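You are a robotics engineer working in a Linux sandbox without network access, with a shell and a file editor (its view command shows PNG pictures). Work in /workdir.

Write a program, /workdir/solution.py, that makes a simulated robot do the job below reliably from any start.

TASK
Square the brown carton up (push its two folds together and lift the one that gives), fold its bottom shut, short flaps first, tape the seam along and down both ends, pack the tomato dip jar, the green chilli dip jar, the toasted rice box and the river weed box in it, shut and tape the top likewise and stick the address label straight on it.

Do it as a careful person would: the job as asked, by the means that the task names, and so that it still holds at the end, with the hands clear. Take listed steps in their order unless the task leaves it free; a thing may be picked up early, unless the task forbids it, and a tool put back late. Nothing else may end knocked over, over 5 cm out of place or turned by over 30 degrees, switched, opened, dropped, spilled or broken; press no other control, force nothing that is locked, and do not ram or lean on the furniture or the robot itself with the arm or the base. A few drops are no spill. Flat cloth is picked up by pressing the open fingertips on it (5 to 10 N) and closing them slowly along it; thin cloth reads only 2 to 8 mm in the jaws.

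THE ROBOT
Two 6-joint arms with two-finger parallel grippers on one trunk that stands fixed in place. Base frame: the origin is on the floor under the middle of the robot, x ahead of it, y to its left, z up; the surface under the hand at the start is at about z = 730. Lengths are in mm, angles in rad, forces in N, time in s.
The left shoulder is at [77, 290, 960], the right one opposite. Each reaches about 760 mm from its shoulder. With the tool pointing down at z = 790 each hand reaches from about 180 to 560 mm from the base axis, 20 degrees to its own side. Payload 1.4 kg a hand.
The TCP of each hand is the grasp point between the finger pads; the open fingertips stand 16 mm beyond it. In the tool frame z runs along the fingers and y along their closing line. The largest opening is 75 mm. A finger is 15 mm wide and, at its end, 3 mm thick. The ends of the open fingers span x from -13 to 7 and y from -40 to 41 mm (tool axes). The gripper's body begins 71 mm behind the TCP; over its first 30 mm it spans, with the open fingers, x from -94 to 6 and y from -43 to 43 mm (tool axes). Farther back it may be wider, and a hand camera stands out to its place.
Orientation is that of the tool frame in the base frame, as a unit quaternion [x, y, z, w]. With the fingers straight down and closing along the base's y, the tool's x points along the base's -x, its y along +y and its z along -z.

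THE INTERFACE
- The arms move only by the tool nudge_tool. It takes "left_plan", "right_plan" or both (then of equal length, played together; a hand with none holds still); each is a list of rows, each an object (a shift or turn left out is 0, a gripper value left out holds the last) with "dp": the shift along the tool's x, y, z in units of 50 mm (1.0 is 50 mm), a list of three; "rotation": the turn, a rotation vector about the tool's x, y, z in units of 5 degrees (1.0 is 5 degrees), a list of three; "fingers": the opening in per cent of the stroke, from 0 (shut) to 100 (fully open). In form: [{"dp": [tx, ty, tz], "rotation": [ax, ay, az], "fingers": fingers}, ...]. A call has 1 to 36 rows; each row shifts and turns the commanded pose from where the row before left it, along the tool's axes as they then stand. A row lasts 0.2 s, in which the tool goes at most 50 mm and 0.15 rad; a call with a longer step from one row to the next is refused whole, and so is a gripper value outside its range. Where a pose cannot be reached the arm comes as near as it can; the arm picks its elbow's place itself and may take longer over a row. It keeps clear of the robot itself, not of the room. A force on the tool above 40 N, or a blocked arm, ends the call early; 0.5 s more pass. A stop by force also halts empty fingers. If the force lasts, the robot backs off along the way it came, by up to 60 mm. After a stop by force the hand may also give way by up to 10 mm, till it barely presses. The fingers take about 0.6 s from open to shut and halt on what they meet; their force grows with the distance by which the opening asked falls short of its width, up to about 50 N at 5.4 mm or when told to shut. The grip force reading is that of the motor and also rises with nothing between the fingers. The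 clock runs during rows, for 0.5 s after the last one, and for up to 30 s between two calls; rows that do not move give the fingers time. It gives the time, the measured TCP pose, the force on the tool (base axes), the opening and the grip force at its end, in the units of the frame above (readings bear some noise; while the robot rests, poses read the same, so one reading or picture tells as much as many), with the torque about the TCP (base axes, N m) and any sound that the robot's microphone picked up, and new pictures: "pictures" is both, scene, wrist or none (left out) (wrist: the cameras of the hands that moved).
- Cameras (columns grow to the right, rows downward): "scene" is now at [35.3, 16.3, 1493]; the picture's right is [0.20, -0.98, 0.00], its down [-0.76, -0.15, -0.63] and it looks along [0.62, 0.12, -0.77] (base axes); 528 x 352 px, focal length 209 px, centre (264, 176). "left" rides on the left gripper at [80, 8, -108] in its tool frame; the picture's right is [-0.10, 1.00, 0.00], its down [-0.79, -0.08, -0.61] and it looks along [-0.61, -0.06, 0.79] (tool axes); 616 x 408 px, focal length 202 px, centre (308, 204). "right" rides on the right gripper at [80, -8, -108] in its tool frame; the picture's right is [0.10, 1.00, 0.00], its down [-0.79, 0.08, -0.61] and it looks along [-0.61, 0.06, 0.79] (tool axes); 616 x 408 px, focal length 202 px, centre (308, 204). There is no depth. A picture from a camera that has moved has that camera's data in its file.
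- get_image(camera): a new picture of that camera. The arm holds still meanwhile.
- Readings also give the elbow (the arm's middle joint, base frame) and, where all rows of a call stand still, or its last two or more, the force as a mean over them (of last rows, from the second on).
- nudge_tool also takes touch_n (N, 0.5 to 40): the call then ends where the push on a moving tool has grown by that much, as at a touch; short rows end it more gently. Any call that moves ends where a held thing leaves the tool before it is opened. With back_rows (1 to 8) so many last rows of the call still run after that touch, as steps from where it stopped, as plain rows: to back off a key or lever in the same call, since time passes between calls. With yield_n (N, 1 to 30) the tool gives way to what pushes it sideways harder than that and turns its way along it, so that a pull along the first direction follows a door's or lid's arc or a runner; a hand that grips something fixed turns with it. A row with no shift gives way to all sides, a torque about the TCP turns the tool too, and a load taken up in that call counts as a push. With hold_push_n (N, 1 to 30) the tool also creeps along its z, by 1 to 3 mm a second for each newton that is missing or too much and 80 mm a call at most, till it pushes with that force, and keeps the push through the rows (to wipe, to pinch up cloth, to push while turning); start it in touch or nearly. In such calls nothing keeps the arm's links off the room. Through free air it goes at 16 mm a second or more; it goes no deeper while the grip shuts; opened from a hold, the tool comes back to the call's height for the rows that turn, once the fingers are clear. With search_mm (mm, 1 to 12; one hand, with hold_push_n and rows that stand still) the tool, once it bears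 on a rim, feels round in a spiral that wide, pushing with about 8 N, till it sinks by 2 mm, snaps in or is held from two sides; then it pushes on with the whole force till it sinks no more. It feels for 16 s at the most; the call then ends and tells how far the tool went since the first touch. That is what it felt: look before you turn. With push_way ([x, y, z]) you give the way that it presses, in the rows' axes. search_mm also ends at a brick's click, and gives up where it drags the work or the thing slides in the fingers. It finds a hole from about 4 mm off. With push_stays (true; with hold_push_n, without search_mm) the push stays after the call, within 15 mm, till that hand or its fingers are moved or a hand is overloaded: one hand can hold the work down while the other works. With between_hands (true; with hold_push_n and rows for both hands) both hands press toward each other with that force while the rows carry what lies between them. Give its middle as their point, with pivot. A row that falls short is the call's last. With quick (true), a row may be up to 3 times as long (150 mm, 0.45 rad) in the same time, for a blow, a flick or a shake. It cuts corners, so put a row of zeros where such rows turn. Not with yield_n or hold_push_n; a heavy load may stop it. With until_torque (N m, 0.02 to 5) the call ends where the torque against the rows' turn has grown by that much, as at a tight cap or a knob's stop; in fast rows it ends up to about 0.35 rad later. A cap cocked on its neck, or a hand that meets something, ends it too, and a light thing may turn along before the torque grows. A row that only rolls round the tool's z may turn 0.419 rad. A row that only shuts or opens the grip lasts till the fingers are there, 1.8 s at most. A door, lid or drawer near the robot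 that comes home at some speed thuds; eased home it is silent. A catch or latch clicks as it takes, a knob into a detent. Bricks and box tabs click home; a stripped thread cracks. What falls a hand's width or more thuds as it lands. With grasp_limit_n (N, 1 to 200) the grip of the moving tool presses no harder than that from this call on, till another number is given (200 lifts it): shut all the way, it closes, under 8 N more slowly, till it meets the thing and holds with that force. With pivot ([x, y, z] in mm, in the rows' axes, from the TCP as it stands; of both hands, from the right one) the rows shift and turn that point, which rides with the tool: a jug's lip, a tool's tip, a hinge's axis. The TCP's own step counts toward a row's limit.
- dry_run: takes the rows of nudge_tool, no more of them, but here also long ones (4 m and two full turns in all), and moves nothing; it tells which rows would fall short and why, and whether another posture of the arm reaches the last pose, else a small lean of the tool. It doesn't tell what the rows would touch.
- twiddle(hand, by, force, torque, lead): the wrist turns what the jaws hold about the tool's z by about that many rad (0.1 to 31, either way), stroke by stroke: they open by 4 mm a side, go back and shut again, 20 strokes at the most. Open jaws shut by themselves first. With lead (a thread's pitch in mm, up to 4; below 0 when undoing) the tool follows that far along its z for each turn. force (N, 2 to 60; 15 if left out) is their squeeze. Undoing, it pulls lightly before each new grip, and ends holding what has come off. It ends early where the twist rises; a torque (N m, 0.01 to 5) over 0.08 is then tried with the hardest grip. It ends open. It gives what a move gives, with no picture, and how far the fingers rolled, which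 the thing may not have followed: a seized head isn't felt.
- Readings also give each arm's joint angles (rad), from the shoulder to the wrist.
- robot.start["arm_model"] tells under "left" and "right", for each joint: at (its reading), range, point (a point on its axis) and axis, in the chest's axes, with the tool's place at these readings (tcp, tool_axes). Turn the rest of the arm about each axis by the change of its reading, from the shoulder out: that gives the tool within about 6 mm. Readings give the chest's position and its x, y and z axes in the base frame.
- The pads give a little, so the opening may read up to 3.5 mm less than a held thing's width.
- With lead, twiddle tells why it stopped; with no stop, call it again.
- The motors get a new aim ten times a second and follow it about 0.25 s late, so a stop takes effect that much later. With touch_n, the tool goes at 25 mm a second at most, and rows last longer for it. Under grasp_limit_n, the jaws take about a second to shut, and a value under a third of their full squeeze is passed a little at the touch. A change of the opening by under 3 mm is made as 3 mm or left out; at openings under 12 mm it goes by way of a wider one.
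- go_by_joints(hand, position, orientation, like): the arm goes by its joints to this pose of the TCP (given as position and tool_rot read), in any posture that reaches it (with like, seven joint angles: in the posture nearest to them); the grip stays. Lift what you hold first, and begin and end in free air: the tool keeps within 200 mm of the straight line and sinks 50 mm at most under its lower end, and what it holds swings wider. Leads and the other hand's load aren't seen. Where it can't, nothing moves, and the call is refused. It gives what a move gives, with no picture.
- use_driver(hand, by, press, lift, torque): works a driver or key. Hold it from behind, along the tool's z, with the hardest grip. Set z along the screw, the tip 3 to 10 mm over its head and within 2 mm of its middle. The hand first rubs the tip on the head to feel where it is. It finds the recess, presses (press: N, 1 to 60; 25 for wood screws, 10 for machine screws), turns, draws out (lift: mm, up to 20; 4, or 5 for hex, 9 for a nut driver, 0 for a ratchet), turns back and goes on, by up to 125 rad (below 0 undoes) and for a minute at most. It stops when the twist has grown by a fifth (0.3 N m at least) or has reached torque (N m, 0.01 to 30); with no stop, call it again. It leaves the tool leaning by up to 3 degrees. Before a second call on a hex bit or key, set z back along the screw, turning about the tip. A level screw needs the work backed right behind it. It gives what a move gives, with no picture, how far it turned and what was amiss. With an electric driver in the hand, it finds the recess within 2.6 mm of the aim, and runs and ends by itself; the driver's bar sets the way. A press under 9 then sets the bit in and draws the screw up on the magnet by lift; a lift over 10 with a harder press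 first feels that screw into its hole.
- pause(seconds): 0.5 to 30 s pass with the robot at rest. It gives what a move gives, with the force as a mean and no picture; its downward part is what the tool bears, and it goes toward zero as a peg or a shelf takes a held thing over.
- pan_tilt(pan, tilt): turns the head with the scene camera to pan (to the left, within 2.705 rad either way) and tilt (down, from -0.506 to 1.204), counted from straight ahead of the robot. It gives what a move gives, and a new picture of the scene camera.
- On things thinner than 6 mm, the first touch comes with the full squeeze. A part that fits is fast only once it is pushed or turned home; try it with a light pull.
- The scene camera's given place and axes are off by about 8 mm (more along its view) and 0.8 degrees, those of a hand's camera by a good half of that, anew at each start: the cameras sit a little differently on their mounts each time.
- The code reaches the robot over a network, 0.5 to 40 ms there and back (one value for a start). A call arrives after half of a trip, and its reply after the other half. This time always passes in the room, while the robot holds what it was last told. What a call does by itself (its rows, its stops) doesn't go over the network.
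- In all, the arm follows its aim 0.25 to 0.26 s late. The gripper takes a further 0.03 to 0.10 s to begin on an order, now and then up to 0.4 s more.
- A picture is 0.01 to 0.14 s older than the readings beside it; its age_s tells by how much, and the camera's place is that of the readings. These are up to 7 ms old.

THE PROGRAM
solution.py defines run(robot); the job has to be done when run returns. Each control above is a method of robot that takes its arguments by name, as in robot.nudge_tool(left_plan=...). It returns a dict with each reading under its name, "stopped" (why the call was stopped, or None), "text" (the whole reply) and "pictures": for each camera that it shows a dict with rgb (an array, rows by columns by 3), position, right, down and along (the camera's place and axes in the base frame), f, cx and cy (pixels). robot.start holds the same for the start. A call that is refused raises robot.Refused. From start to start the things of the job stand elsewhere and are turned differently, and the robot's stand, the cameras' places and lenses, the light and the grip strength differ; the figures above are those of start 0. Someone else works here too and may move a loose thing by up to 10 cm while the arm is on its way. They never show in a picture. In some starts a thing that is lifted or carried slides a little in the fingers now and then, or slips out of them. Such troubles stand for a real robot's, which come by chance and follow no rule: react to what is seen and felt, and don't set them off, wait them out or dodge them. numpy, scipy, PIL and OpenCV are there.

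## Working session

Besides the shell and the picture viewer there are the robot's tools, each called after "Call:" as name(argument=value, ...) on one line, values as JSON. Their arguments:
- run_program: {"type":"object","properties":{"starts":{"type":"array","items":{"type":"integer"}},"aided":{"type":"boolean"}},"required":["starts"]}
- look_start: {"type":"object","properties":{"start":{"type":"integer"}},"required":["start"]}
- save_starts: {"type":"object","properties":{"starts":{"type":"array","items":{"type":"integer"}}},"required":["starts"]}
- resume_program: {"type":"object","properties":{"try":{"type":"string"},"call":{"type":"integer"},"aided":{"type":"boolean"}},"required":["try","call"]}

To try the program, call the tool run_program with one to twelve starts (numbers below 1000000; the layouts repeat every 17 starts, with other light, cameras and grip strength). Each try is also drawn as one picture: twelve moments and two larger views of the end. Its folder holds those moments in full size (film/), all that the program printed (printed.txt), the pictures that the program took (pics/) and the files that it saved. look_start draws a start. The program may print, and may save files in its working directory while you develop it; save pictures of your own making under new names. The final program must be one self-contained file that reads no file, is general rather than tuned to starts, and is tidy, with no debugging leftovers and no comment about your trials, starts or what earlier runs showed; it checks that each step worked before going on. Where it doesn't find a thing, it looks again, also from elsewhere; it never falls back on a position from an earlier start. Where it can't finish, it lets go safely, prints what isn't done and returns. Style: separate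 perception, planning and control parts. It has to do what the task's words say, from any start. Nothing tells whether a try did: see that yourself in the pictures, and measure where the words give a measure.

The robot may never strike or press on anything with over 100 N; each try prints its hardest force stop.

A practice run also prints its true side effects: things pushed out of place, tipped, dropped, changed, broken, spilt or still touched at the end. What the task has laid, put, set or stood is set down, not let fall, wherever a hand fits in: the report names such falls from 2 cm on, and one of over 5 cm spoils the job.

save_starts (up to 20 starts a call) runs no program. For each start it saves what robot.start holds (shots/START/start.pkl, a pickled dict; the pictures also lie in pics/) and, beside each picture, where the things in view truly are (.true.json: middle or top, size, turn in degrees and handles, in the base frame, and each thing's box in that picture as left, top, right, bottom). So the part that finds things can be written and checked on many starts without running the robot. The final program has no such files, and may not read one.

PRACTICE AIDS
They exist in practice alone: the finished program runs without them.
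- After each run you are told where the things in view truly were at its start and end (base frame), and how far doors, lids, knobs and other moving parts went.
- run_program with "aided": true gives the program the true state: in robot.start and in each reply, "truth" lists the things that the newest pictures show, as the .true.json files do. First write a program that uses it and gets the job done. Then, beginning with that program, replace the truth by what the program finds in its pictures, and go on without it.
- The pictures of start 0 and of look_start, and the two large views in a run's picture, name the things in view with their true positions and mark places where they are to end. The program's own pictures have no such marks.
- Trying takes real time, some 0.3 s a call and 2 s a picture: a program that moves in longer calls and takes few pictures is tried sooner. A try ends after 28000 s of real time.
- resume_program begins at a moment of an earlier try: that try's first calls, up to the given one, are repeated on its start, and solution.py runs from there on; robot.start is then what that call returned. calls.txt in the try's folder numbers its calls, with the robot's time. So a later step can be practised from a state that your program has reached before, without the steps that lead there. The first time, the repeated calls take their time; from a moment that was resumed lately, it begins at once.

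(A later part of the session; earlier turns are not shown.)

```bash
cd /workdir && cat src/10_geometry.py src/20_perception.py
```

```text
import cv2
import numpy as np
from scipy.ndimage import map_coordinates
from scipy.spatial.transform import Rotation

# ======================================================================
# Geometry: poses, the arm's kinematics and the shapes of the things
# ======================================================================

TABLE = 730.0
X, Y, Z = np.eye(3)


def vec(*values):
    return np.array(values, float)


def unit(v):
    return np.asarray(v, float) / np.linalg.norm(v)


def turn(axis, angle):
    """Rotation matrix about a unit axis, the angle in radians."""
    x, y, z = axis
    c, s = np.cos(angle), np.sin(angle)
    k = 1 - c
    return np.array([[c + x * x * k, x * y * k - z * s, x * z * k + y * s],
                     [y * x * k + z * s, c + y * y * k, y * z * k - x * s],
                     [z * x * k - y * s, z * y * k + x * s, c + z * z * k]])


def rx(degrees):
    return turn(X, np.radians(degrees))


def ry(degrees):
    return turn(Y, np.radians(degrees))


def rz(degrees):
    return turn(Z, np.radians(degrees))


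def exp_rot(v):
    angle = np.sqrt(v @ v)
    return turn(v / angle, angle) if angle > 1e-12 else np.eye(3)


def log_rot(R):
    v = vec(R[2, 1] - R[1, 2], R[0, 2] - R[2, 0], R[1, 0] - R[0, 1]) / 2
    s, c = np.sqrt(v @ v), (np.trace(R) - 1) / 2
    if c < -0.99:
        return Rotation.from_matrix(R).as_rotvec()
    return v * (np.arctan2(s, c) / s) if s > 1e-12 else v


def cross(a, b):
    return a[..., [1, 2, 0]] * b[..., [2, 0, 1]] - a[..., [2, 0, 1]] * b[..., [1, 2, 0]]


def wrap(degrees, period=360):
    return (degrees + period / 2) % period - period / 2


def axes(z, x):
    """The frame whose z is given and whose x is nearest to the given one."""
    z = unit(z)
    x = unit(x - z * (x @ z))
    return np.column_stack([x, cross(z, x), z])


def down(yaw=0, pitch=0, roll=0):
    """Fingers down, pitched forward, headed by yaw and rolled about themselves."""
    return rz(yaw) @ ry(-pitch) @ np.diag([-1.0, 1, -1]) @ rz(roll)


class Pose:
    def __init__(self, p=(0, 0, 0), R=np.eye(3)):
        self.p, self.R = np.array(p, float), R

    def __mul__(self, other):
        return Pose(self.p + self.R @ other.p, self.R @ other.R)

    def __call__(self, points):
        return np.asarray(points, float) @ self.R.T + self.p

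    def inverse(self):
        return Pose(-self.R.T @ self.p, self.R.T)

    def local(self, points):
        return (np.asarray(points, float) - self.p) @ self.R

    def moved(self, shift):
        return Pose(self.p + shift, self.R)

    def turned(self, R, about):
        return Pose(about + R @ (self.p - about), R @ self.R)

    def towards(self, other, part):
        R = self.R @ exp_rot(log_rot(self.R.T @ other.R) * part)
        return Pose(self.p + (other.p - self.p) * part, R)

    def gap(self, other):
        """Distance in mm and angle in radians to another pose."""
        return np.linalg.norm(other.p - self.p), np.linalg.norm(log_rot(self.R.T @ other.R))


def on_table(x, y, yaw, height=0.0):
    return Pose((x, y, TABLE + height), rz(yaw))


def heading(v):
    return np.degrees(np.arctan2(v[1], v[0]))


FINGERTIP = vec(0, 0, 16)


def tip_pose(point, R, tip=FINGERTIP):
    """The tool pose that puts a point of the tool at a place."""
    return Pose(point - R @ tip, R)


class Chain:
    """An arm's kinematics as its motors tell them."""
    JOINTS = [0, 1, 3, 4, 5, 6]

    def __init__(self, model, chest):
        self.rest = np.array(model["at"])[self.JOINTS]
        self.low, self.high = np.array(model["range"])[self.JOINTS].T
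        self.points = chest(np.array(model["point"])[self.JOINTS])
        self.axes = np.array([chest.R @ unit(model["axis"][j]) for j in self.JOINTS])
        tool_axes = Rotation.from_matrix(np.array(model["tool_axes"]).T).as_matrix()
        self.tool = chest * Pose(model["tcp"], tool_axes)

    def links(self, q):
        """The tool's pose, and a point and the direction of each joint's axis."""
        R, t = np.eye(3), np.zeros(3)
        points, directions = np.empty((6, 3)), np.empty((6, 3))
        for j in range(6):
            points[j], directions[j] = R @ self.points[j] + t, R @ self.axes[j]
            R = R @ turn(self.axes[j], q[j] - self.rest[j])
            t = points[j] - R @ self.points[j]
        return Pose(t, R) * self.tool, points, directions

    def forward(self, q):
        return self.links(q)[0]

    def inverse(self, pose, q, low=None, high=None):
        """Joint angles for a pose, sought from q, and by how much they miss it."""
        low, high = (self.low, self.high) if low is None else (low, high)
        q, miss = np.array(q, float), np.inf
        for _ in range(40):
            tool, points, directions = self.links(q)
            error = np.concatenate([pose.p - tool.p, 200 * log_rot(pose.R @ tool.R.T)])
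            before, miss = miss, np.sqrt(error @ error)
            if miss < 0.02 or abs(before - miss) < 1e-3 * miss:
                break
            J = np.hstack([cross(directions, tool.p - points), 200 * directions]).T
            step = np.linalg.solve(J.T @ J + 30 * np.eye(6), J.T @ error)
            q = np.clip(q + step * min(1, 0.5 / np.abs(step).max()), low, high)
        return q, miss


class ArmModel:
    """The true arm: the chain with its calibration, its flex and its camera's mount."""
    STIFFNESS = vec(80, 80, 80, 10.5, 10.5, 10.5)
    FLEX = 0.15 / STIFFNESS
    SAG = np.radians([0, 0.3, 0.4, 1.0, 1.0, 0])
    SPREAD = np.concatenate([np.radians([0.6, 0.5, 0.9, 3.5, 2.5, 1.3]), [20] * 3,
                             [4] * 3, np.radians([0.6] * 3)])

    def __init__(self, chain, mount):
        self.chain, self.given_mount = chain, mount
        self.calibration = np.zeros(15)

    def sag(self, q):
        tool, points, directions = self.chain.links(q)
        lever = -cross(directions, tool((-40, 0, -110)) - points)[:, 2]
        lever[:3] -= cross(directions, (points[2] + points[3]) / 2 - points)[:3, 2]
        return self.SAG * lever / 300

    def true_joints(self, q_read):
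        return q_read + self.calibration[:6] + self.sag(q_read)

    def read_joints(self, q):
        return q - self.calibration[:6] - self.sag(q)

    def links(self, q):
        tool, points, directions = self.chain.links(q)
        shift = self.calibration[6:9]
        return tool.moved(shift), points + shift, directions

    def forward(self, q):
        return self.links(q)[0]

    def inverse(self, pose, q, margin=0.02):
        offset = self.calibration[:6]
        low = self.chain.low + np.maximum(offset, 0) + margin
        high = self.chain.high + np.minimum(offset, 0) - margin
        return self.chain.inverse(pose.moved(-self.calibration[6:9]), q, low, high)

    def torques(self, q, force, at=(0, 0, 0)):
        """Joint torques with which a point of the tool exerts a force."""
        tool, points, directions = self.links(q)
        return cross(directions, tool(at) - points) @ np.asarray(force, float) / 1000

    def mount(self, calibration=None):
        c = self.calibration if calibration is None else calibration
        return self.given_mount * Pose(c[9:12], exp_rot(c[12:15]))

    def camera(self, q_sagged, calibration):
        tool = self.chain.forward(q_sagged + calibration[:6]).moved(calibration[6:9])
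        return tool * self.mount(calibration)


# ======================================================================
# Perception
# ======================================================================

class View:
    """One picture, with the camera's pose (x right, y down, z ahead)."""

    def __init__(self, name, picture):
        self.name, self.rgb = name, np.asarray(picture["rgb"])
        self.f, self.centre = picture["f"], vec(picture["cx"], picture["cy"])
        R = np.array([picture["right"], picture["down"], picture["along"]], float).T
        self.given = Pose(picture["position"], Rotation.from_matrix(R).as_matrix())
        self.pose, self.q, self.tool, self.opening = self.given, None, None, None
        self.cache = {}

    def project(self, points, pose=None):
        local = (pose or self.pose).local(points)
        depth = local[..., 2]
        return local[..., :2] / np.maximum(depth, 1)[..., None] * self.f + self.centre, depth

    def rays(self, pixels):
        flat = (np.asarray(pixels, float) - self.centre) / self.f
        return np.concatenate([flat, np.ones_like(flat[..., :1])], -1) @ self.pose.R.T

    def at_height(self, pixels, z):
        rays = self.rays(pixels)
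        return self.pose.p + rays * ((z - self.pose.p[2]) / rays[..., 2:])

    def sample(self, image, pixels, order=1, outside=np.nan):
        return map_coordinates(image, [pixels[..., 1] - 0.5, pixels[..., 0] - 0.5],
                               order=order, cval=outside)

    def cached(self, key, make):
        if key not in self.cache:
            self.cache[key] = make()
        return self.cache[key]

    def warmth(self):
        """Red over green and blue: high on lit card, low on all around it."""
        return self.cached("warmth", lambda: cv2.GaussianBlur(
            self.rgb.astype(np.float32) @ np.float32([1, -0.5, -0.5]), (0, 0), 0.7))

    def hands(self):
        """Where the dark grey grippers may be in the picture."""
        def make():
            rgb = self.rgb.astype(np.float32)
            dark = (rgb.max(2) < 80) & (rgb.max(2) - rgb.min(2) < 16)
            dark = cv2.morphologyEx(dark.astype(np.uint8), cv2.MORPH_OPEN, np.ones((6, 6)))
            return cv2.dilate(dark, np.ones((9, 9)))
        return self.cached("hands", make)


class Edges:
    """Points on edges, with each edge's direction and the side that is outside."""

    def __init__(self, points, along, outward):
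        self.points, self.along, self.outward = points, along, outward

    @staticmethod
    def of_segments(segments, spacing=4.0):
        rows = []
        for a, b, outward in segments:
            a, b = vec(*a), vec(*b)
            count = max(2, int(np.linalg.norm(b - a) / spacing))
            rows += [(p, unit(b - a), outward) for p in np.linspace(a, b, count)]
        return Edges(*np.array(rows, float).transpose(1, 0, 2))

    def placed(self, pose):
        return Edges(pose(self.points), self.along @ pose.R.T, self.outward @ pose.R.T)

    def subset(self, keep):
        return Edges(self.points[keep], self.along[keep], self.outward[keep])


def edge_normals(view, pose, edges):
    pixels, depth = view.project(edges.points, pose)
    along = view.project(edges.points + edges.along, pose)[0] - pixels
    normals = along[:, ::-1] * (1, -1) / np.maximum(np.linalg.norm(along, axis=1), 1e-6)[:, None]
    outward = view.project(edges.points + edges.outward, pose)[0] - pixels
    normals *= np.where((outward * normals).sum(1) < 0, -1, 1)[:, None]
    return pixels, normals, depth


def strongest_step(steps, offsets):
    """Place and height of each row's peak, between samples."""
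    rows = np.arange(len(steps))
    k = np.clip(steps.argmax(1), 1, len(offsets) - 2)
    a, b, c = steps[rows, k - 1], steps[rows, k], steps[rows, k + 1]
    return offsets[k] + 0.25 * np.clip((a - c) / np.minimum(a - 2 * b + c, -1e-6), -2, 2), b


def find_warm_edges(view, pose, edges, reach):
    """Seek, across each edge, the place where lit card ends."""
    pixels, normals, depth = edge_normals(view, pose, edges)
    offsets = np.arange(-reach - 1, reach + 1.01, 0.5)
    line = pixels[:, None] + offsets[None, :, None] * normals[:, None]
    profile = view.sample(view.warmth(), line)
    steps = np.nan_to_num(profile[:, :-4] - profile[:, 4:])
    steps *= view.sample(view.hands(), line[:, 2:-2], 0, 1) == 0
    shift, height = strongest_step(steps, offsets[2:-2])
    return pixels + shift[:, None] * normals, normals, (height > 14) & (depth > 30)


def pixel_gradients(view, pose, points, normals):
    """How a point's picture moves along its normal as the point moves in the room."""
    local = pose.local(points)
    depth = np.maximum(local[:, 2:], 1)
    along = -(normals * local[:, :2]).sum(1, keepdims=True) / depth
    return np.hstack([normals, along]) * view.f / depth @ pose.R.T


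def camera_jacobian(pose, points, gradients):
    """Derivatives by the camera's shift and turn, both in base axes."""
    return np.hstack([-gradients, -cross(points - pose.p, gradients)])


def twist(before, after):
    return np.concatenate([after.p - before.p, log_rot(after.R @ before.R.T)])


def twisted(pose, change):
    return Pose(pose.p + change[:3], exp_rot(change[3:]) @ pose.R)


def flat_outline():
    """The outline of the flat carton's upper face, in the carton's frame."""
    segments = [((-105, -40, 7), (-105, 40, 7), -X), ((255, -44, 12.4), (255, 44, 12.4), X)]
    for s in (1, -1):
        segments += [((-101.5, s * 52, 7), (-101.5, s * 116, 7), -X),
                     ((251.5, s * 52, 12.4), (251.5, s * 119, 12.4), X),
                     ((52, s * 123.5, 12.4), (247, s * 123.5, 12.4), s * Y),
                     ((-97, s * 120, 7.3), (38, s * 120, 12.2), s * Y)]
    return Edges.of_segments(segments)


def match_outline(view, edges, spread, reaches):
    """Shift and turn one camera till known edges fit its picture.

    Returns the camera's pose and the edge points with where they were found.
    """
    change, prior = np.zeros(6), np.diag(1 / spread ** 2)
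    for reach in reaches:
        targets, normals, found = find_warm_edges(view, twisted(view.pose, change), edges, reach)
        for _ in range(4):
            pose = twisted(view.pose, change)
            errors = ((view.project(edges.points, pose)[0] - targets) * normals).sum(1)
            J = camera_jacobian(pose, edges.points, pixel_gradients(view, pose, edges.points, normals))
            weights = found / (1 + (errors / max(0.5, reach / 5)) ** 2) * (0.03 if reach > 10 else 2)
            change -= np.linalg.solve(J.T @ (J * weights[:, None]) + prior,
                                      J.T @ (weights * errors) + prior @ change)
    return twisted(view.pose, change), targets, normals, found, found & (np.abs(errors) < 1)


def shut_fingertip(view):
    """The pixel of the shut fingers' tip, or None."""
    guess = view.project(view.tool((5, 0, 16)))[0].astype(int)
    left, top = guess - (22, 22)
    patch = view.rgb[top:top + 56, left:left + 45].astype(np.float32).max(2)
    finger = np.percentile(patch[-6:], 15)
    ground = np.median(patch[:12])
    if ground < finger + 50 or np.percentile(patch[:8], 2) < (ground + finger) / 2:
        return None
    cover = np.clip((ground - patch) / (ground - finger), 0, 1)
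    count, labels = cv2.connectedComponents((cover > 0.5).astype(np.uint8))
    blob = labels == labels[-1, np.argmax(cv2.blur(cover, (9, 1))[-1])]
    row = np.argmax(blob.any(1))
    if not 6 < row < 42 or blob[row + 8].sum() > 16:
        return None
    columns = np.nonzero(blob[row + 1:row + 7])[1]
    column = int(round(columns.mean()))
    return vec(left + columns.mean() + 0.5, top + row + 2 - cover[row - 2:row + 2, column].sum())


class Calibration:
    """Fits both arms' errors and all cameras' mounts to views of the flat carton."""
    SCENE_SPREAD = np.concatenate([[6, 6, 14], np.radians([0.8] * 3)])
    VIEW_SPREAD = np.concatenate([[0.7] * 3, np.radians([0.15] * 3)])
    SEEN_TIP = vec(5.0, 0, 16)

    def __init__(self, models):
        self.models, self.scene = models, np.zeros(6)
        self.slices = {"left": slice(0, 15), "right": slice(15, 30), "scene": slice(30, 36)}

    def camera(self, view, values=None):
        if view.name == "scene":
            values = self.scene if values is None else values
            return view.given * Pose(values[:3], exp_rot(values[3:]))
        model = self.models[view.name]
        return model.camera(view.q, model.calibration if values is None else values)

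    def fit(self, views, place):
        """Calibrate; place is the carton's (x, y, yaw). Returns it and the usable views' count."""
        outline = flat_outline()
        tips = {hand: [shut_fingertip(v) for v in views if v.name == hand and v.opening < 1]
                for hand in self.models}
        x = np.concatenate([self.models["left"].calibration, self.models["right"].calibration,
                            self.scene, place])
        for rough in (True, False, False):
            edges, matches = outline.placed(on_table(*x[36:])), []
            for view in views:
                view.pose = self.camera(view)
                if rough:
                    match = match_outline(view, edges, vec(15, 15, 15, 0.06, 0.06, 0.06),
                                          (40, 30, 20, 12, 8, 5, 3, 3))
                else:
                    match = match_outline(view, edges, vec(3, 3, 3, 0.01, 0.01, 0.01), (8, 5, 3, 3))
                _, targets, normals, found, good = match
                if good.sum() > max(50, 0.8 * found.sum()):
                    matches.append((view, outline.points[good], targets[good], normals[good]))
            for _ in range(5):
                x -= self.step(x, matches, tips)
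            for hand, model in self.models.items():
                model.calibration = x[self.slices[hand]].copy()
            self.scene = x[self.slices["scene"]].copy()
        return x[36:], {name: sum(m[0].name == name for m in matches) for name in self.slices}

    def step(self, x, matches, tips):
        spread = np.concatenate([ArmModel.SPREAD, ArmModel.SPREAD, self.SCENE_SPREAD])
        H = np.diag(np.concatenate([1 / spread ** 2, [1e-6] * 3]))
        g = np.concatenate([x[:36] / spread ** 2, np.zeros(3)])
        carton = on_table(*x[36:])
        for view, local, targets, normals in matches:
            part = self.slices[view.name]
            pose, points = self.camera(view, x[part]), carton(local)
            errors = ((view.project(points, pose)[0] - targets) * normals).sum(1)
            gradients = pixel_gradients(view, pose, points, normals)
            by_camera = camera_jacobian(pose, points, gradients)
            J = np.zeros((len(points), len(x)))
            J[:, part] = by_camera @ self.derivative(
                lambda values: twist(pose, self.camera(view, values)), x[part])
            J[:, 36:38] = gradients[:, :2]
            J[:, 38] = np.radians(cross(points - carton.p, gradients)[:, 2])
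            noise = by_camera * self.VIEW_SPREAD
            W = np.linalg.inv(noise @ noise.T + 0.6 ** 2 * np.eye(len(points)))
            W /= 1 + max(0, errors @ W @ errors / len(points) - 0.5)
            H += J.T @ W @ J
            g += J.T @ W @ errors
        for hand, model in self.models.items():
            part = self.slices[hand]
            found = [tip for tip in tips[hand] if tip is not None]
            view = next((m[0] for m in matches if m[0].name == hand), None)

            def extra(values):
                home = vec(0, 0.45, 1.45, 1.25, 1.57, 0)
                shift = model.chain.forward(home + values[:6]).p - model.chain.forward(home).p
                errors = (shift + values[6:9]) / 4
                if view is None or len(found) < 2:
                    return errors
                pixel = view.project(self.SEEN_TIP, model.mount(values))[0]
                return np.concatenate([errors, (pixel - np.median(found, 0)) / 0.7])
            J = self.derivative(extra, x[part])
            H[part, part] += J.T @ J
            g[part] += J.T @ extra(x[part])
        return np.linalg.solve(H, g)

    @staticmethod
    def derivative(function, values, h=1e-4):
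        at = function(values)
        return np.array([(function(values + h * e) - at) / h for e in np.eye(len(values))]).T
```

```bash
cd /workdir && cat src/40_control.py; cat cal3.py; cat dev.py; cat x.py
```

```text
# ======================================================================
# Control
# ======================================================================

class Trouble(Exception):
    """A step did not work."""


class Arm:
    """One arm's state: what it was told, and where it truly is."""

    def __init__(self, name, start):
        self.name = name
        chest = Pose(start["chest position"], np.array(start["chest axes"], float).T)
        chain = Chain(start["arm_model"][name], chest)
        reading = self.reading(start)
        self.model = ArmModel(chain, reading.inverse() * View(name, start["pictures"][name]).given)
        self.read(start)
        self.fingers = 100 * min(1, self.width / 75)
        self.forget_command()

    def reading(self, reply):
        rotation = Rotation.from_quat(reply[self.name + "_tool_rot"]).as_matrix()
        return Pose(reply[self.name + "_position"], rotation)

    def read(self, reply):
        chain = self.model.chain
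        q = np.array(reply[self.name + "_joint angles"])[chain.JOINTS]
        self.read_pose = self.reading(reply)
        self.q_read = q + np.clip(chain.inverse(self.read_pose, q)[0] - q, -0.001, 0.001)
        self.force = np.array(reply[self.name + "_ft_force"], float)
        self.width = reply[self.name + "_grip_width"]

    def forget_command(self):
        """Take the arm's present place for its command."""
        self.command, self.q_command = self.read_pose, self.q_read
        self.q_goal = self.model.true_joints(self.q_read)
        self.lead = np.zeros(6)
        self.trim = np.zeros(6)

    @property
    def q_flexed(self):
        """The read joints, with the links' flex under the present load."""
        model = self.model
        load = (self.q_command - self.q_read) * model.STIFFNESS
        load -= np.clip(load, -0.04 * model.STIFFNESS ** 0.6, 0.04 * model.STIFFNESS ** 0.6)
        return self.q_read + model.sag(self.q_read) - load * model.FLEX

    @property
    def q(self):
        return self.q_flexed + self.model.calibration[:6]

    @property
    def pose(self):
        return self.model.forward(self.q)

    @property
    def goal(self):
        return self.model.forward(self.q_goal)

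    @property
    def lag(self):
        """From where the tool is to where it should be."""
        return self.goal.p - self.pose.p


class Go:
    """A waypoint: a pose or joint angles, the opening in mm, and a force to exert."""

    def __init__(self, to=None, opening=None, push=None, at=FINGERTIP):
        self.to, self.opening, self.push, self.at = to, opening, push, at


class Rig:
    """Moves the arms in true coordinates and takes calibrated pictures."""

    def __init__(self, robot):
        self.robot = robot
        self.left, self.right = Arm("left", robot.start), Arm("right", robot.start)
        self.arms = {"left": self.left, "right": self.right}
        self.calibration = Calibration({name: arm.model for name, arm in self.arms.items()})

    def call(self, control, **arguments):
        try:
            reply = getattr(self.robot, control)(**arguments)
        except self.robot.Refused as refusal:
            raise Trouble(f"the robot refused a call: {refusal}") from None
        if "left_position" in reply:
            for arm in self.arms.values():
                arm.read(reply)
        return reply

    def look(self, camera):
        view = View(camera, self.call("get_image", camera=camera)["pictures"][camera])
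        if camera in self.arms:
            arm = self.arms[camera]
            view.q, view.tool, view.opening = arm.q_flexed, arm.pose, arm.width
        view.pose = self.calibration.camera(view)
        return view

    def move(self, left=None, right=None, speed=150, spin=0.6, rest=0, **options):
        """Lead one or both arms through waypoints together. Returns why it stopped, if it did."""
        ways = {arm: way if isinstance(way, list) else [way]
                for arm, way in ((self.left, left), (self.right, right)) if way is not None}
        steps = {arm: [(arm.q_goal, arm.lead, arm.fingers)] for arm in ways}
        for i in range(max(map(len, ways.values()))):
            legs = {arm: way[i] if i < len(way) else Go() for arm, way in ways.items()}
            legs = {arm: leg if isinstance(leg, Go) else Go(leg) for arm, leg in legs.items()}
            count = max(self.rows_needed(arm, steps[arm][-1], leg, speed / 5, spin / 5)
                        for arm, leg in legs.items())
            for arm, leg in legs.items():
                steps[arm] += self.interpolate(arm, steps[arm][-1], leg, count)
        steps = {arm: rows[1:] + rows[-1:] * rest for arm, rows in steps.items()}
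        for first in range(0, len(next(iter(steps.values()))), 36):
            stopped = self.play({arm: rows[first:first + 36] for arm, rows in steps.items()}, options)
            if stopped:
                return stopped
        return None

    @staticmethod
    def lead_for(arm, q, leg, lead):
        if leg.push is None:
            return lead
        return arm.model.torques(q, leg.push, leg.at) * (1 / arm.model.STIFFNESS + arm.model.FLEX)

    def rows_needed(self, arm, before, leg, shift, angle):
        q, lead, _ = before
        model, here = arm.model, arm.model.forward(q)
        if isinstance(leg.to, np.ndarray):
            poses = [model.forward(q + (leg.to - q) * part) for part in np.linspace(0, 1, 9)]
            length, turned = 8 * np.max([a.gap(b) for a, b in zip(poses, poses[1:])], 0)
        else:
            length, turned = here.gap(leg.to or here)
        more = model.forward(q + lead).gap(model.forward(q + self.lead_for(arm, q, leg, lead)))
        return max(1, int(np.ceil(max((length + more[0]) / shift, (turned + more[1]) / angle) - 1e-6)))

    def interpolate(self, arm, before, leg, count):
        first, lead, fingers = before
        here, q, rows = arm.model.forward(first), first, []
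        if leg.opening is not None:
            fingers = float(np.clip(leg.opening / 0.75, 0, 100))
        for part in np.arange(1, count + 1) / count:
            if isinstance(leg.to, Pose):
                q, miss = arm.model.inverse(here.towards(leg.to, part), q, margin=0)
                if miss > 6:
                    raise Trouble(f"the {arm.name} hand cannot reach a place")
            elif leg.to is not None:
                q = first + (leg.to - first) * part
            rows.append((q, lead + (self.lead_for(arm, q, leg, lead) - lead) * part, fingers))
        return rows

    def play(self, steps, options):
        plans, ends = {}, {}
        for arm, rows in steps.items():
            plan, command, fingers, chain = [], arm.command, arm.fingers, arm.model.chain
            for q, lead, opening in rows:
                q_command = np.clip(arm.model.read_joints(q) + lead + arm.trim,
                                    chain.low + 0.003, chain.high - 0.003)
                pose = chain.forward(q_command)
                length, angle = command.gap(pose)
                pose = command.towards(pose, min(1, 49 / (length + 1e-6), 0.148 / (angle + 1e-6)))
                step = command.inverse() * pose
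                plan.append({"dp": (step.p / 50).tolist(),
                             "rotation": (np.degrees(log_rot(step.R)) / 5).tolist()})
                if opening != fingers:
                    plan[-1]["fingers"] = fingers = opening
                command = pose
            plans[arm.name + "_plan"], ends[arm] = plan, (command, q_command, *rows[-1])
        reply = self.call("nudge_tool", **plans, **options)
        for arm, end in ends.items():
            arm.command, arm.q_command, arm.q_goal, arm.lead, arm.fingers = end
            if reply["stopped"]:
                arm.forget_command()
        return reply["stopped"]

    def settle(self, *arms, within=1.0, tries=3):
        """In free air, make up for friction and load till the tools are at their goals."""
        for _ in range(tries):
            late = [arm for arm in arms if np.linalg.norm(arm.lag) > within]
            if not late:
                return
            for arm in late:
                arm.trim = np.clip(arm.trim + 0.9 * (arm.q_goal - arm.q), -0.2, 0.2)
            self.move(**{arm.name: Go() for arm in late})

    def grip(self, arm, opening, **options):
        return self.move(**{arm.name: Go(opening=opening)}, rest=1, **options)
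exec(open('src/10_geometry.py').read()+open('src/20_perception.py').read()+open('src/40_control.py').read())
import pickle,time,sys
from cal1 import truepose
np.set_printoptions(precision=2,suppress=True,linewidth=200)
for s in (5,11,13):
    st=pickle.load(open(f'shots/{s}/start.pkl','rb')); log=pickle.load(open(f'runs/012_start{s}/log.pkl','rb'))
    o,R=truepose(log); place=vec(o[0],o[1],heading(R[:,0]))
    res=[]
    for sel in (slice(None),slice(0,None,3),slice(1,None,3)):
        A={h:Arm(h,st) for h in ('left','right')}; C=Calibration({h:a.model for h,a in A.items()}); views=[]
        for r in log[1:][sel]+log[-1:]:
            for h,p in r['pictures'].items():
                v=View(h,p)
                if h!='scene':
                    m=A[h].model; q=m.chain.inverse(Pose(*r['p'+h[0]]),r['q'+h[0]])[0]; v.q=q+m.sag(q); v.opening=0; v.tool=m.forward(q)
                views.append(v)
        t=time.time(); pl,n=C.fit(views,place+(6,-6,1)); print(s,pl-place,n,round(time.time()-t,1))
        o=[]
        for h,a in A.items():
            c=a.model.calibration
            if sel==slice(None):
                tips=np.array([t for t in [shut_fingertip(v) for v in views if v.name==h] if t is not None])
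                print('  ',h,np.degrees(c[:6]),c[6:12],np.degrees(c[12:]),len(tips),tips.std(0),np.median(tips,0)-views[2].project(C.SEEN_TIP,a.model.mount())[0])
            for P in (Pose((430,-60,760),down(0,20)),Pose((430,-100,900),down(0,80,90))):
                q=a.model.chain.inverse(P,a.q_read)[0]; o.append(on_table(*pl).local(a.model.forward(a.model.true_joints(q)).p))
        res.append(o)
        if sel==slice(None): pickle.dump(dict(left=A['left'].model.calibration,right=A['right'].model.calibration,scene=C.scene,place=pl,true=place),open(f'calib{s}.pkl','wb'))
    print('   diff',np.linalg.norm(np.array(res[1:])-res[0],axis=2).ravel())
import pickle, os
np.set_printoptions(precision=1,suppress=True,linewidth=200)
def V(*a): return np.array(a,float)
def unit(v): v=np.asarray(v,float); return v/np.linalg.norm(v)
def frame(z,x):
    z=unit(z); x=np.asarray(x,float); x=unit(x-z*(x@z)); return np.column_stack([x,np.cross(z,x),z])
def Rz(a): return rot((0,0,1),np.radians(a))
def Rx(a): return rot((1,0,0),np.radians(a))
def Ry(a): return rot((0,1,0),np.radians(a))
class Arm:
    def __init__(s,h,r,model):
        s.h=h; s.K=Kin(model); s.read(r); s.sync(); s.f=min(100,r[h+'_grip_width']/75*100)
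    def read(s,r):
        h=s.h
        s.p=np.array(r[h+'_position']); s.R=Ro.from_quat(r[h+'_tool_rot']).as_matrix(); s.F=np.array(r[h+'_ft_force']); s.M=np.array(r[h+'_moment'])
        s.q=np.array(r[h+'_joint angles'])[[0,1,3,4,5,6]]; s.w=r[h+'_grip_width']; s.g=r[h+'_grasp_force']
    def lean(s,p,R,F=(0,0,0),M=(0,0,0),at=None):
        q,e=s.K.ik(p,R,s.q)
        if e>3: print('   !! lean unreachable',p,round(e),np.round(q,2).tolist())
        _,_,P,A=s.K.fk(q,True); at=p if at is None else at
        tau=np.cross(A,at-P)@np.asarray(F,float)/1000+A@np.asarray(M,float)
        return s.K.fk(q+tau/np.array([80,80,80,10.5,10.5,10.5]))
    def tip(s): return s.p+s.R[:,2]*16
    def sync(s): s.cp=s.p.copy(); s.cR=s.R.copy()
MODEL=None
class Bot:
    def __init__(s,robot):
        s.r=robot; r=robot.start
        m=r.get('arm_model') or pickle.load(open('/workdir/shots/11/start.pkl','rb'))['arm_model']
        s.L=Arm('left',r,m['left']); s.R=Arm('right',r,m['right']); s.A={'left':s.L,'right':s.R}
        s.T={}; s.hist=[]; s.log=[]; s.n=0; s.took(r)
    def took(s,r):
        s.last=r
        if 'left_position' in r: s.L.read(r); s.R.read(r); s.t=r['time']; s.hist.append({h:dict(cp=a.cp,cR=a.cR,p=a.p,R=a.R,q=a.q,F=a.F,M=a.M) for h,a in s.A.items()})
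        for t in r.get('truth') or []: s.T[t['name']]=t
        if r.get('pictures'): s.log.append(dict(r,ql=s.L.q,qr=s.R.q,pl=(s.L.p,s.L.R),pr=(s.R.p,s.R.R)))
        for l in r['text'].split('\n'):
            if not l.startswith(('stopped','taken','time','left_','right_','chest','head','pictures','left joints','right joints','truth')): print('   >>',l[:300])
        return r
    def call(s,name,**k):
        r=getattr(s.r,name)(**k); s.n+=1; return s.took(r)
    def state(s,tag=''):
        o=f'[{s.n}] {tag}'
        for a in (s.L,s.R): o+=f' {a.h[0].upper()} p{a.p} e{a.p-a.cp} F{a.F} w{a.w:.1f}/{a.g:.0f}'
        print(o)
    def joints(s,h,p,R):
        a=s.A[h]
        r=s.call('go_by_joints',hand=h,position=list(map(float,p)),orientation=Ro.from_matrix(R).as_quat().tolist())
        a.cp=np.array(p,float);a.cR=R
        if r['stopped']: a.sync()
        return r
    def move(s,L=None,R=None,step=25,turn=0.12,hold=0,**opt):
        """L,R: list of waypoints (p,R[,f]); None entries keep"""
        ways={h:(w if isinstance(w,list) else [w]) for h,w in (('left',L),('right',R)) if w is not None}
        n=max(len(w) for w in ways.values())
        cur={h:(s.A[h].cp,s.A[h].cR,s.A[h].f) for h in ways}; seq={h:[] for h in ways}
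        for i in range(n):
            tg={};m=1
            for h,w in ways.items():
                t=tuple(w[min(i,len(w)-1)]); t=t+(None,)*(3-len(t))
                t=tuple(c if v is None else v for v,c in zip(t,cur[h])); tg[h]=t
                m=max(m,np.linalg.norm(t[0]-cur[h][0])/step,Ro.from_matrix(cur[h][1].T@t[1]).magnitude()/turn)
            m=int(np.ceil(m-1e-6))
            for h in ways:
                p0,R0,f0=cur[h];p1,R1,f1=tg[h]; rv=Ro.from_matrix(R0.T@R1).as_rotvec()
                for k in range(1,m+1): seq[h].append((p0+(p1-p0)*k/m,R0@Ro.from_rotvec(rv*k/m).as_matrix(),f1))
                cur[h]=tg[h]
        for h in ways:
            seq[h]+= [seq[h][-1]]*hold
            q=s.A[h].q
            for p,Rm,f in seq[h]:
                q,e=s.A[h].K.ik(p,Rm,q)
                if e>3: print('   !! unreachable',h,p,round(e),np.round(q,2).tolist()); break
        N=len(seq[h])
        for i in range(0,N,36):
            k=dict(opt)
            if i+36<N: k.pop('pictures',None)
            for h in ways:
                a=s.A[h];rows=[]
                for p,Rm,f in seq[h][i:i+36]:
                    row={'dp':(a.cR.T@(p-a.cp)/50).tolist(),'rotation':(np.degrees(Ro.from_matrix(a.cR.T@Rm).as_rotvec())/5).tolist()}
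                    if f!=a.f: row['fingers']=float(f)
                    rows.append(row); a.cp,a.cR,a.f=p,Rm,f
                k[h+'_plan']=rows
            r=s.call('nudge_tool',**k)
            if r['stopped']:
                print('   STOP',r['stopped'][:100])
                for h in ways: s.A[h].sync()
                break
        return r
    def pic(s,c='scene'): return s.call('get_image',camera=c)
    def carton(s,*more):
        T={t['name']:t for t in s.last.get('truth') or []}
        o='   ';e=''
        for k,t in sorted(T.items()):
            if k=='brown carton': o+=f"C{t['centre']} yaw{t['yaw']} tilt{t['tilt']} "
            elif k=='brown carton inside': o+=f"in{t.get('top')} {t.get('yaw')} "
            elif k.startswith('brown carton'): o+=''.join(w[0].upper() if w!='bottom' else 'b' for w in k.split()[2:3])+''.join(w[0] for w in k.split()[3:4])+f"={t['now']:.0f}"+(str([int(x) for x in t['centre']]).replace(' ','') if 'wall' in k else '')+' '
            elif any(m in k for m in more): e+=f"\n   {k}:{ {a:b for a,b in t.items() if a not in('name','box')} } "
        print(o+e)
    def save(s):
        pickle.dump(s.log,open('log.pkl','wb')); pickle.dump(s.hist,open('hist.pkl','wb'))
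        pickle.dump({h:(a.cp,a.cR,a.f) for h,a in s.A.items()},open('cmd.pkl','wb'))
    def restore(s,tr):
        d=pickle.load(open(f'/workdir/runs/{tr}/cmd.pkl','rb'))
        for h,a in s.A.items(): a.cp,a.cR,a.f=d[h]
def run(robot):
    b=Bot(robot)
    try: main(b)
    finally: b.save()
def main(b):
    rng=np.random.default_rng(1)
    T=b.T; c=V(*T['brown carton left wall']['centre'])*.42+.58*V(*T['brown carton back wall']['centre'])
    b.joints('left',V(250,420,980),down())
    for h in ('right','left'):
        a=b.A[h]; n=0; poses=[]
        while len(poses)<26:
            R=Rx(rng.uniform(-35,35))@down(rng.uniform(-80,80),rng.uniform(-10,65),rng.uniform(-40,40))
            p=V(rng.uniform(230,600),rng.uniform(-450,200),rng.uniform(850,1000))
            q,e=a.K.ik(p,R)
            if e>.5 or (np.minimum(q-a.K.lim[:,0],a.K.lim[:,1]-q)<.1).any() or q[2]<.4: continue
            cam=p+R@V(80,0,-108); d=R.T@(c-cam); z=d@V(-.61,0,.79); x=d[1]/z*202; y=d@V(-.79,0,-.61)/z*202
            if z<150 or z>420 or abs(x)>150 or not -130<y<-50 or cam[2]<870: continue
            poses.append((q,p,R))
        q=a.q
        while poses:
            i=int(np.argmin([np.abs(t[0]-q).max() for t in poses])); q,p,R=poses.pop(i)
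            try: b.joints(h,p,R)
            except b.r.Refused as e: print('refused'); continue
            b.move(**{h[0].upper():(None,None,0)},hold=1,pictures='wrist')
        b.joints(h,V(250,-480 if h=='right' else 420,950),down())
        b.pic('scene')
```

View /workdir/start0/pics/000_scene.png

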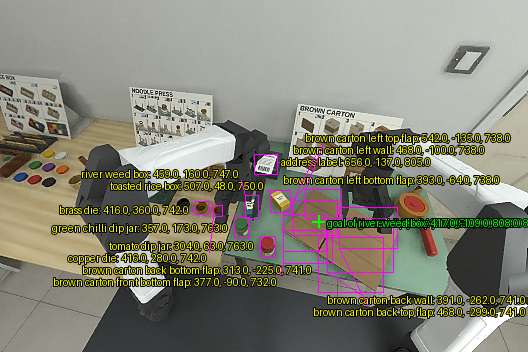

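```bash
cd /workdir && cat summ.py && python summ.py && cat shots/5/pics/000_scene.true.json | python -c "
import json,sys
d=json.load(sys.stdin)
for t in (d if isinstance(d,list) else d.get('things',d)): print(t)"; cat cal1.py | head -30; cat mont.py crop.py view.py
```

```text
import json,glob,pickle
for s in range(17):
    d={}
    for c in ['scene','left','right']:
        for t in json.load(open(f'shots/{s}/pics/000_{c}.true.json'))['things']:
            d[t['name']]=t
    o=f'{s:2d} '
    for k,n in [('brown carton inside','in'),('red tape gun','gun'),('address label','lab'),('tomato dip jar','tom'),('green chilli dip jar','grn'),('toasted rice box','rice'),('river weed box','weed')]:
        if k in d:
            t=d[k];c=t.get('centre',t.get('top'))
            o+=f" {n}({c[0]:.0f},{c[1]:.0f}"+(f",{t['yaw']:.0f})" if 'jar' not in k else ')')
    st=pickle.load(open(f'shots/{s}/start.pkl','rb'))
    print(o, 'L',[round(x) for x in st['left_position']],'R',[round(x) for x in st['right_position']], st['pictures']['scene']['position'], st['pictures']['scene']['f'], st['pictures']['left']['f'])
    
 0  in(417,-109,-115) lab(656,137,-94) tom(304,63) grn(357,173) rice(507,48,-45) weed(459,160,-69) L [304, 141, 959] R [350, -182, 958] [  35.3   16.3 1493. ] 208.9 202.1
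 1  in(416,-172,-71) lab(646,74,-97) tom(393,34) grn(379,140) rice(542,31,-97) weed(504,117,-79) L [276, 444, 958] R [302, -141, 960] [  25.6  -27.7 1485.6] 209.1 202.1
 2  in(375,-54,-134) gun(208,-338,-38) lab(672,-19,-135) tom(557,136) grn(502,207) rice(480,70,54) weed(588,36,-48) L [343, 195, 959] R [320, -92, 959] [  20.3   19.3 1477.8] 203.2 202.1
 3  in(481,-142,-83) lab(617,96,-82) tom(425,74) grn(373,153) rice(674,-26,97) weed(474,148,-88) L [304, 140, 1011] R [301, -144, 1025] [  29.3   -4.8 1484.1] 272.5 202.1
 4  in(462,-131,-82) lab(690,48,-82) tom(374,17) grn(457,36) rice(697,-185,14) weed(583,68,-80) L [279, 436, 958] R [290, -165, 985] [  30.3   -4.  1485.2] 236.6 202.1
 5  in(400,-136,-83) lab(736,132,-97) tom(474,133) grn(381,132) rice(627,25,73) weed(582,121,-123) L [265, 458, 958] R [301, -148, 1022] [  19.3  -10.1 1475.3] 243.3 202.1
 6  in(466,-164,-94) lab(710,74,-90) tom(419,20) grn(428,117) rice(609,23,-126) weed(553,143,-113) L [314, 112, 995] R [354, -174, 959] [3.210e+01 8.000e-01 1.487e+03] 213.4 202.1
 7  in(406,-163,-102) lab(644,84,-97) tom(390,7) grn(409,99) rice(584,-31,-93) weed(537,59,116) L [315, 115, 959] R [295, -155, 990] [  27.3  -13.2 1483. ] 263.4 202.1
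 8  in(511,-120,-124) lab(695,117,-74) tom(387,80) grn(360,-62) rice(393,167,-78) weed(544,153,-171) L [304, 141, 1007] R [302, -142, 960] [  36.8  -20.2 1496.1] 217.8 202.1
 9  in(453,-106,-90) lab(660,124,-90) tom(373,111) grn(665,9) rice(557,68,3) weed(488,149,-91) L [265, 461, 958] R [257, -91, 1022] [  21.7  -15.7 1478.3] 270.0 202.1
10  in(384,-120,-83) lab(589,92,-86) tom(320,80) grn(367,161) rice(422,60,99) weed(491,151,-38) L [303, 141, 1017] R [310, -122, 992] [  23.8  -10.  1479.2] 226.1 202.1
11  in(358,-68,-88) lab(669,131,-85) tom(496,73) grn(398,101) rice(643,-155,-161) weed(568,162,66) L [263, 463, 958] R [304, -138, 959] [  34.9   12.8 1491.7] 264.3 202.1
12  in(381,-158,-69) lab(687,130,-91) tom(396,89) grn(366,186) rice(593,24,136) weed(609,168,-173) L [267, 456, 957] R [305, -133, 959] [  34.8   -6.2 1490.5] 203.5 202.1
13  in(530,-128,-127) lab(732,130,-88) tom(510,81) grn(425,62) rice(575,175,-55) weed(416,166,-154) L [350, 182, 959] R [309, -121, 959] [3.0100e+01 5.0000e-01 1.4848e+03] 215.9 202.1
14  in(573,-68,-177) lab(660,124,-90) tom(422,52) grn(386,187) rice(510,74,-90) weed(500,178,92) L [346, 189, 960] R [259, -84, 988] [3.230e+01 4.000e-01 1.486e+03] 264.0 202.1
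15  in(436,-34,-79) lab(641,170,-91) tom(382,130) grn(363,212) rice(481,161,-149) weed(275,273,-158) L [293, 161, 1016] R [262, -72, 1001] [  25.8   19.6 1482.9] 220.7 202.1
16  in(396,-190,-17) lab(611,111,-91) tom(337,76) grn(309,157) rice(473,57,-95) weed(435,154,-101) L [279, 440, 1008] R [301, -144, 960] [  16.    -7.2 1472.4] 219.7 202.1
{'name': 'brown carton', 'centre': [442.0, -131.0, 732.0], 'size': [210.0, 96.0, 4.0], 'yaw': -83.0, 'tilt': 0, 'foot_top_z': [730.0, 733.0]}
{'name': 'tomato dip jar', 'centre': [474.0, 133.0, 763.0], 'size': [52.0, 52.0, 66.0], 'yaw': -75.0, 'tilt': 0, 'foot_top_z': [730.0, 796.0], 'box': [194, 143, 213, 164]}
{'name': 'brown carton inside', 'top': [400.0, -136.0, 808.0], 'size': [198.0, 138.0], 'yaw': -83.0}
{'name': 'green chilli dip jar', 'centre': [381.0, 132.0, 763.0], 'size': [52.0, 52.0, 66.0], 'yaw': -157.0, 'tilt': 0, 'foot_top_z': [730.0, 796.0], 'box': [195, 168, 214, 189]}
{'name': 'toasted rice box', 'centre': [627.0, 25.0, 750.0], 'size': [45.0, 75.0, 40.0], 'yaw': 73.0, 'tilt': 0, 'foot_top_z': [730.0, 770.0], 'box': [223, 105, 240, 129]}
{'name': 'river weed box', 'centre': [582.0, 121.0, 747.0], 'size': [45.0, 85.0, 35.0], 'yaw': -123.0, 'tilt': 0, 'foot_top_z': [730.0, 765.0], 'box': [194, 117, 218, 144]}
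{'name': 'address label', 'centre': [736.0, 132.0, 805.0], 'size': [76.0, 114.0, 0.0], 'yaw': -97.0, 'tilt': 0, 'foot_top_z': [804.0, 806.0], 'box': [186, 75, 210, 99]}
{'name': 'brown carton left bottom flap', 'centre': [356.0, -112.0, 738.0], 'handles': [[330.0, -139.0, 739.0]], 'moves': 'turns', 'axis': [0.13, -0.99, 0.03], 'pivot': [394.0, -107.0, 738.0], 'now': 0.0, 'shut_open': [90.0, 0.0], 'box': [257, 163, 305, 195]}
{'name': 'brown carton front bottom flap', 'centre': [356.0, -142.0, 732.0], 'handles': [[323.0, -112.0, 732.0]], 'moves': 'turns', 'axis': [-0.13, 0.99, 0.0], 'pivot': [394.0, -137.0, 732.0], 'now': 0.0, 'shut_open': [90.0, 0.0], 'box': [258, 165, 322, 196]}
{'name': 'brown carton left wall', 'centre': [438.0, -101.0, 738.0], 'moves': 'turns', 'axis': [-0.99, -0.13, 0.0], 'pivot': [448.0, -175.0, 739.0], 'now': 2.0, 'shut_open': [90.0, 0.0], 'box': [249, 142, 298, 175]}
{'name': 'brown carton back bottom flap', 'centre': [376.0, -291.0, 741.0], 'handles': [[351.0, -328.0, 741.0]], 'moves': 'turns', 'axis': [0.13, -0.99, 0.0], 'pivot': [414.0, -286.0, 741.0], 'now': 0.0, 'shut_open': [90.0, 0.0], 'box': [299, 150, 364, 184]}
{'name': 'black die', 'centre': [516.0, 440.0, 742.0], 'size': [52.0, 52.0, 24.0], 'yaw': -90.0, 'tilt': 0, 'foot_top_z': [730.0, 754.0], 'box': [104, 149, 122, 164]}
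{'name': 'brass die', 'centre': [516.0, 360.0, 742.0], 'size': [52.0, 52.0, 24.0], 'yaw': -90.0, 'tilt': 0, 'foot_top_z': [730.0, 754.0], 'box': [128, 146, 146, 161]}
{'name': 'brown carton back wall', 'centre': [461.0, -280.0, 741.0], 'moves': 'turns', 'axis': [-0.99, -0.13, 0.0], 'pivot': [475.0, -384.0, 739.0], 'now': 178.0, 'shut_open': [90.0, 0.0], 'box': [289, 132, 355, 165]}
{'name': 'brown carton left top flap', 'centre': [520.0, -91.0, 738.0], 'handles': [[549.0, -87.0, 738.0]], 'moves': 'turns', 'axis': [-0.13, 0.99, -0.03], 'pivot': [482.0, -95.0, 738.0], 'now': 0.0, 'shut_open': [90.0, 0.0], 'box': [245, 125, 289, 152]}
{'name': 'brown carton front top flap', 'centre': [528.0, -120.0, 732.0], 'handles': [[557.0, -116.0, 732.0]], 'moves': 'turns', 'axis': [0.13, -0.99, 0.0], 'pivot': [490.0, -125.0, 732.0], 'now': 0.0, 'shut_open': [90.0, 0.0]}
import sys,pickle,numpy as np,cv2
from scipy.ndimage import map_coordinates
from scipy.spatial.transform import Rotation as Ro
from view import *
from kin import *
np.set_printoptions(precision=2,suppress=True,linewidth=200)
def truepose(log):
    T={}
    for r in log:
        for t in r.get('truth',[]): T[t['name']]=t
    m={'':(0,0),' back wall':(150,0),' left wall':(-30,0),' right wall':(180,0)}
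    for w,x,y in (('back',150,86),('front',0,86),('left',-30,82.3),('right',180,82.3)):
        m[f' {w} top flap']=(x,y); m[f' {w} bottom flap']=(x,-y)
    A=np.array([v for k,v in m.items() if 'brown carton'+k in T]); B=np.array([T['brown carton'+k]['centre'][:2] for k in m if 'brown carton'+k in T])
    a=A-A.mean(0);b=B-B.mean(0); th=np.arctan2((a[:,0]*b[:,1]-a[:,1]*b[:,0]).sum(),(a*b).sum())
    R=rot((0,0,1),th); return np.r_[B.mean(0)-R[:2,:2]@A.mean(0),730],R
def segs(g=3.5,L=123.5):
    S=[]
    for s in (1,-1):
        S+=[((-105+g,s*52,7),(-105+g,s*116,7),(-1,0,0),0),((255-g,s*52,12.4),(255-g,s*119,12.4),(1,0,0),1),
            ((52,s*L,12.4),(247,s*L,12.4),(0,s,0),2),((-97,s*(L-3.5),7.3),(38,s*(L-3.5),12.2),(0,s,0),3)]
    S+=[((-105,-40,7),(-105,40,7),(-1,0,0),4),((255,-44,12.4),(255,44,12.4),(1,0,0),5)]
    P=[];T=[];N=[];I=[]
    for a,b,n,k in S:
        a=np.array(a,float);b=np.array(b,float);m=int(np.linalg.norm(b-a)/4)
        for t in np.linspace(0,1,m): P.append(a+(b-a)*t);T.append((b-a)/np.linalg.norm(b-a));N.append(n);I.append(k)
    return np.array(P),np.array(T),np.array(N,float),np.array(I)
def fit(p,P,T,N,I,draw=None):
    rgb=p['rgb'].astype(np.float32); ch=cv2.GaussianBlur(rgb[...,0]*1.0-.5*rgb[...,2]-.5*rgb[...,1],(0,0),.7)
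    dark=cv2.morphologyEx((rgb.max(2)<75).astype(np.uint8),cv2.MORPH_OPEN,np.ones((7,7))); dark=cv2.dilate(dark,np.ones((9,9)))
import sys
from PIL import Image, ImageDraw
import os
# usage: mont.py out cols scale files...
out,cols,sc=sys.argv[1],int(sys.argv[2]),float(sys.argv[3]); fs=sys.argv[4:]
ims=[Image.open(f).convert('RGB') for f in fs]
ims=[i.resize((int(i.width*sc),int(i.height*sc)),Image.LANCZOS) for i in ims]
w=max(i.width for i in ims);h=max(i.height for i in ims)
W=Image.new('RGB',(w*cols,h*((len(ims)+cols-1)//cols)))
d=ImageDraw.Draw(W)
for k,i in enumerate(ims):
    W.paste(i,((k%cols)*w,(k//cols)*h)); d.text(((k%cols)*w+3,(k//cols)*h+3),os.path.basename(fs[k]),fill=(255,255,0))
W.save(out)
import sys
from PIL import Image
# crop.py out scale file x0 y0 x1 y1 ...
out,sc=sys.argv[1],float(sys.argv[2]); a=sys.argv[3:]
ims=[]
for i in range(0,len(a),5):
    im=Image.open(a[i]).convert('RGB').crop(tuple(map(int,a[i+1:i+5]))); ims.append(im.resize((int(im.width*sc),int(im.height*sc)),Image.BICUBIC))
W=Image.new('RGB',(sum(i.width for i in ims),max(i.height for i in ims)));x=0
for i in ims: W.paste(i,(x,0));x+=i.width
W.save(out)
import numpy as np, cv2, pickle
def cam(p):
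    return np.array(p['position'],float),np.array([p['right'],p['down'],p['along']],float),p['f'],p['cx'],p['cy']
def proj(p,X):
    c,R,f,cx,cy=cam(p); Y=(np.asarray(X,float)-c)@R.T
    return np.stack([Y[...,0]/Y[...,2]*f+cx,Y[...,1]/Y[...,2]*f+cy],-1)
def ray(p,u,v):
    c,R,f,cx,cy=cam(p); return c,np.array([(u-cx)/f,(v-cy)/f,1])@R
def onplane(p,u,v,z):
    c,d=ray(p,u,v); return c+d*(z-c[2])/d[2]
def rectify(p,o,ex,ey,xr,yr,sc=3,grid=10):
    xs=np.arange(xr[0],xr[1],1/sc); ys=np.arange(yr[0],yr[1],1/sc)
    X=np.asarray(o,float)+xs[None,:,None]*np.asarray(ex,float)+ys[:,None,None]*np.asarray(ey,float)
    uv=proj(p,X).astype(np.float32)-0.5
    im=cv2.remap(np.ascontiguousarray(p['rgb'][...,::-1]),uv[...,0],uv[...,1],cv2.INTER_CUBIC)
    return im
def gridon(im,xr,yr,sc,g=20):
    ov=im.copy()
    for x in range(int(np.ceil(xr[0]/g))*g,int(xr[1]),g):
        u=int((x-xr[0])*sc); cv2.line(ov,(u,0),(u,im.shape[0]),(0,255,255) if x else (0,0,255),1); cv2.putText(im,str(x),(u+1,10),0,.35,(255,0,0))
    for y in range(int(np.ceil(yr[0]/g))*g,int(yr[1]),g):
        v=int((y-yr[0])*sc); cv2.line(ov,(0,v),(im.shape[1],v),(0,255,255) if y else (0,0,255),1); cv2.putText(im,str(y),(0,v-1),0,.35,(255,0,0))
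    return cv2.addWeighted(ov,.3,im,.7,0)
```

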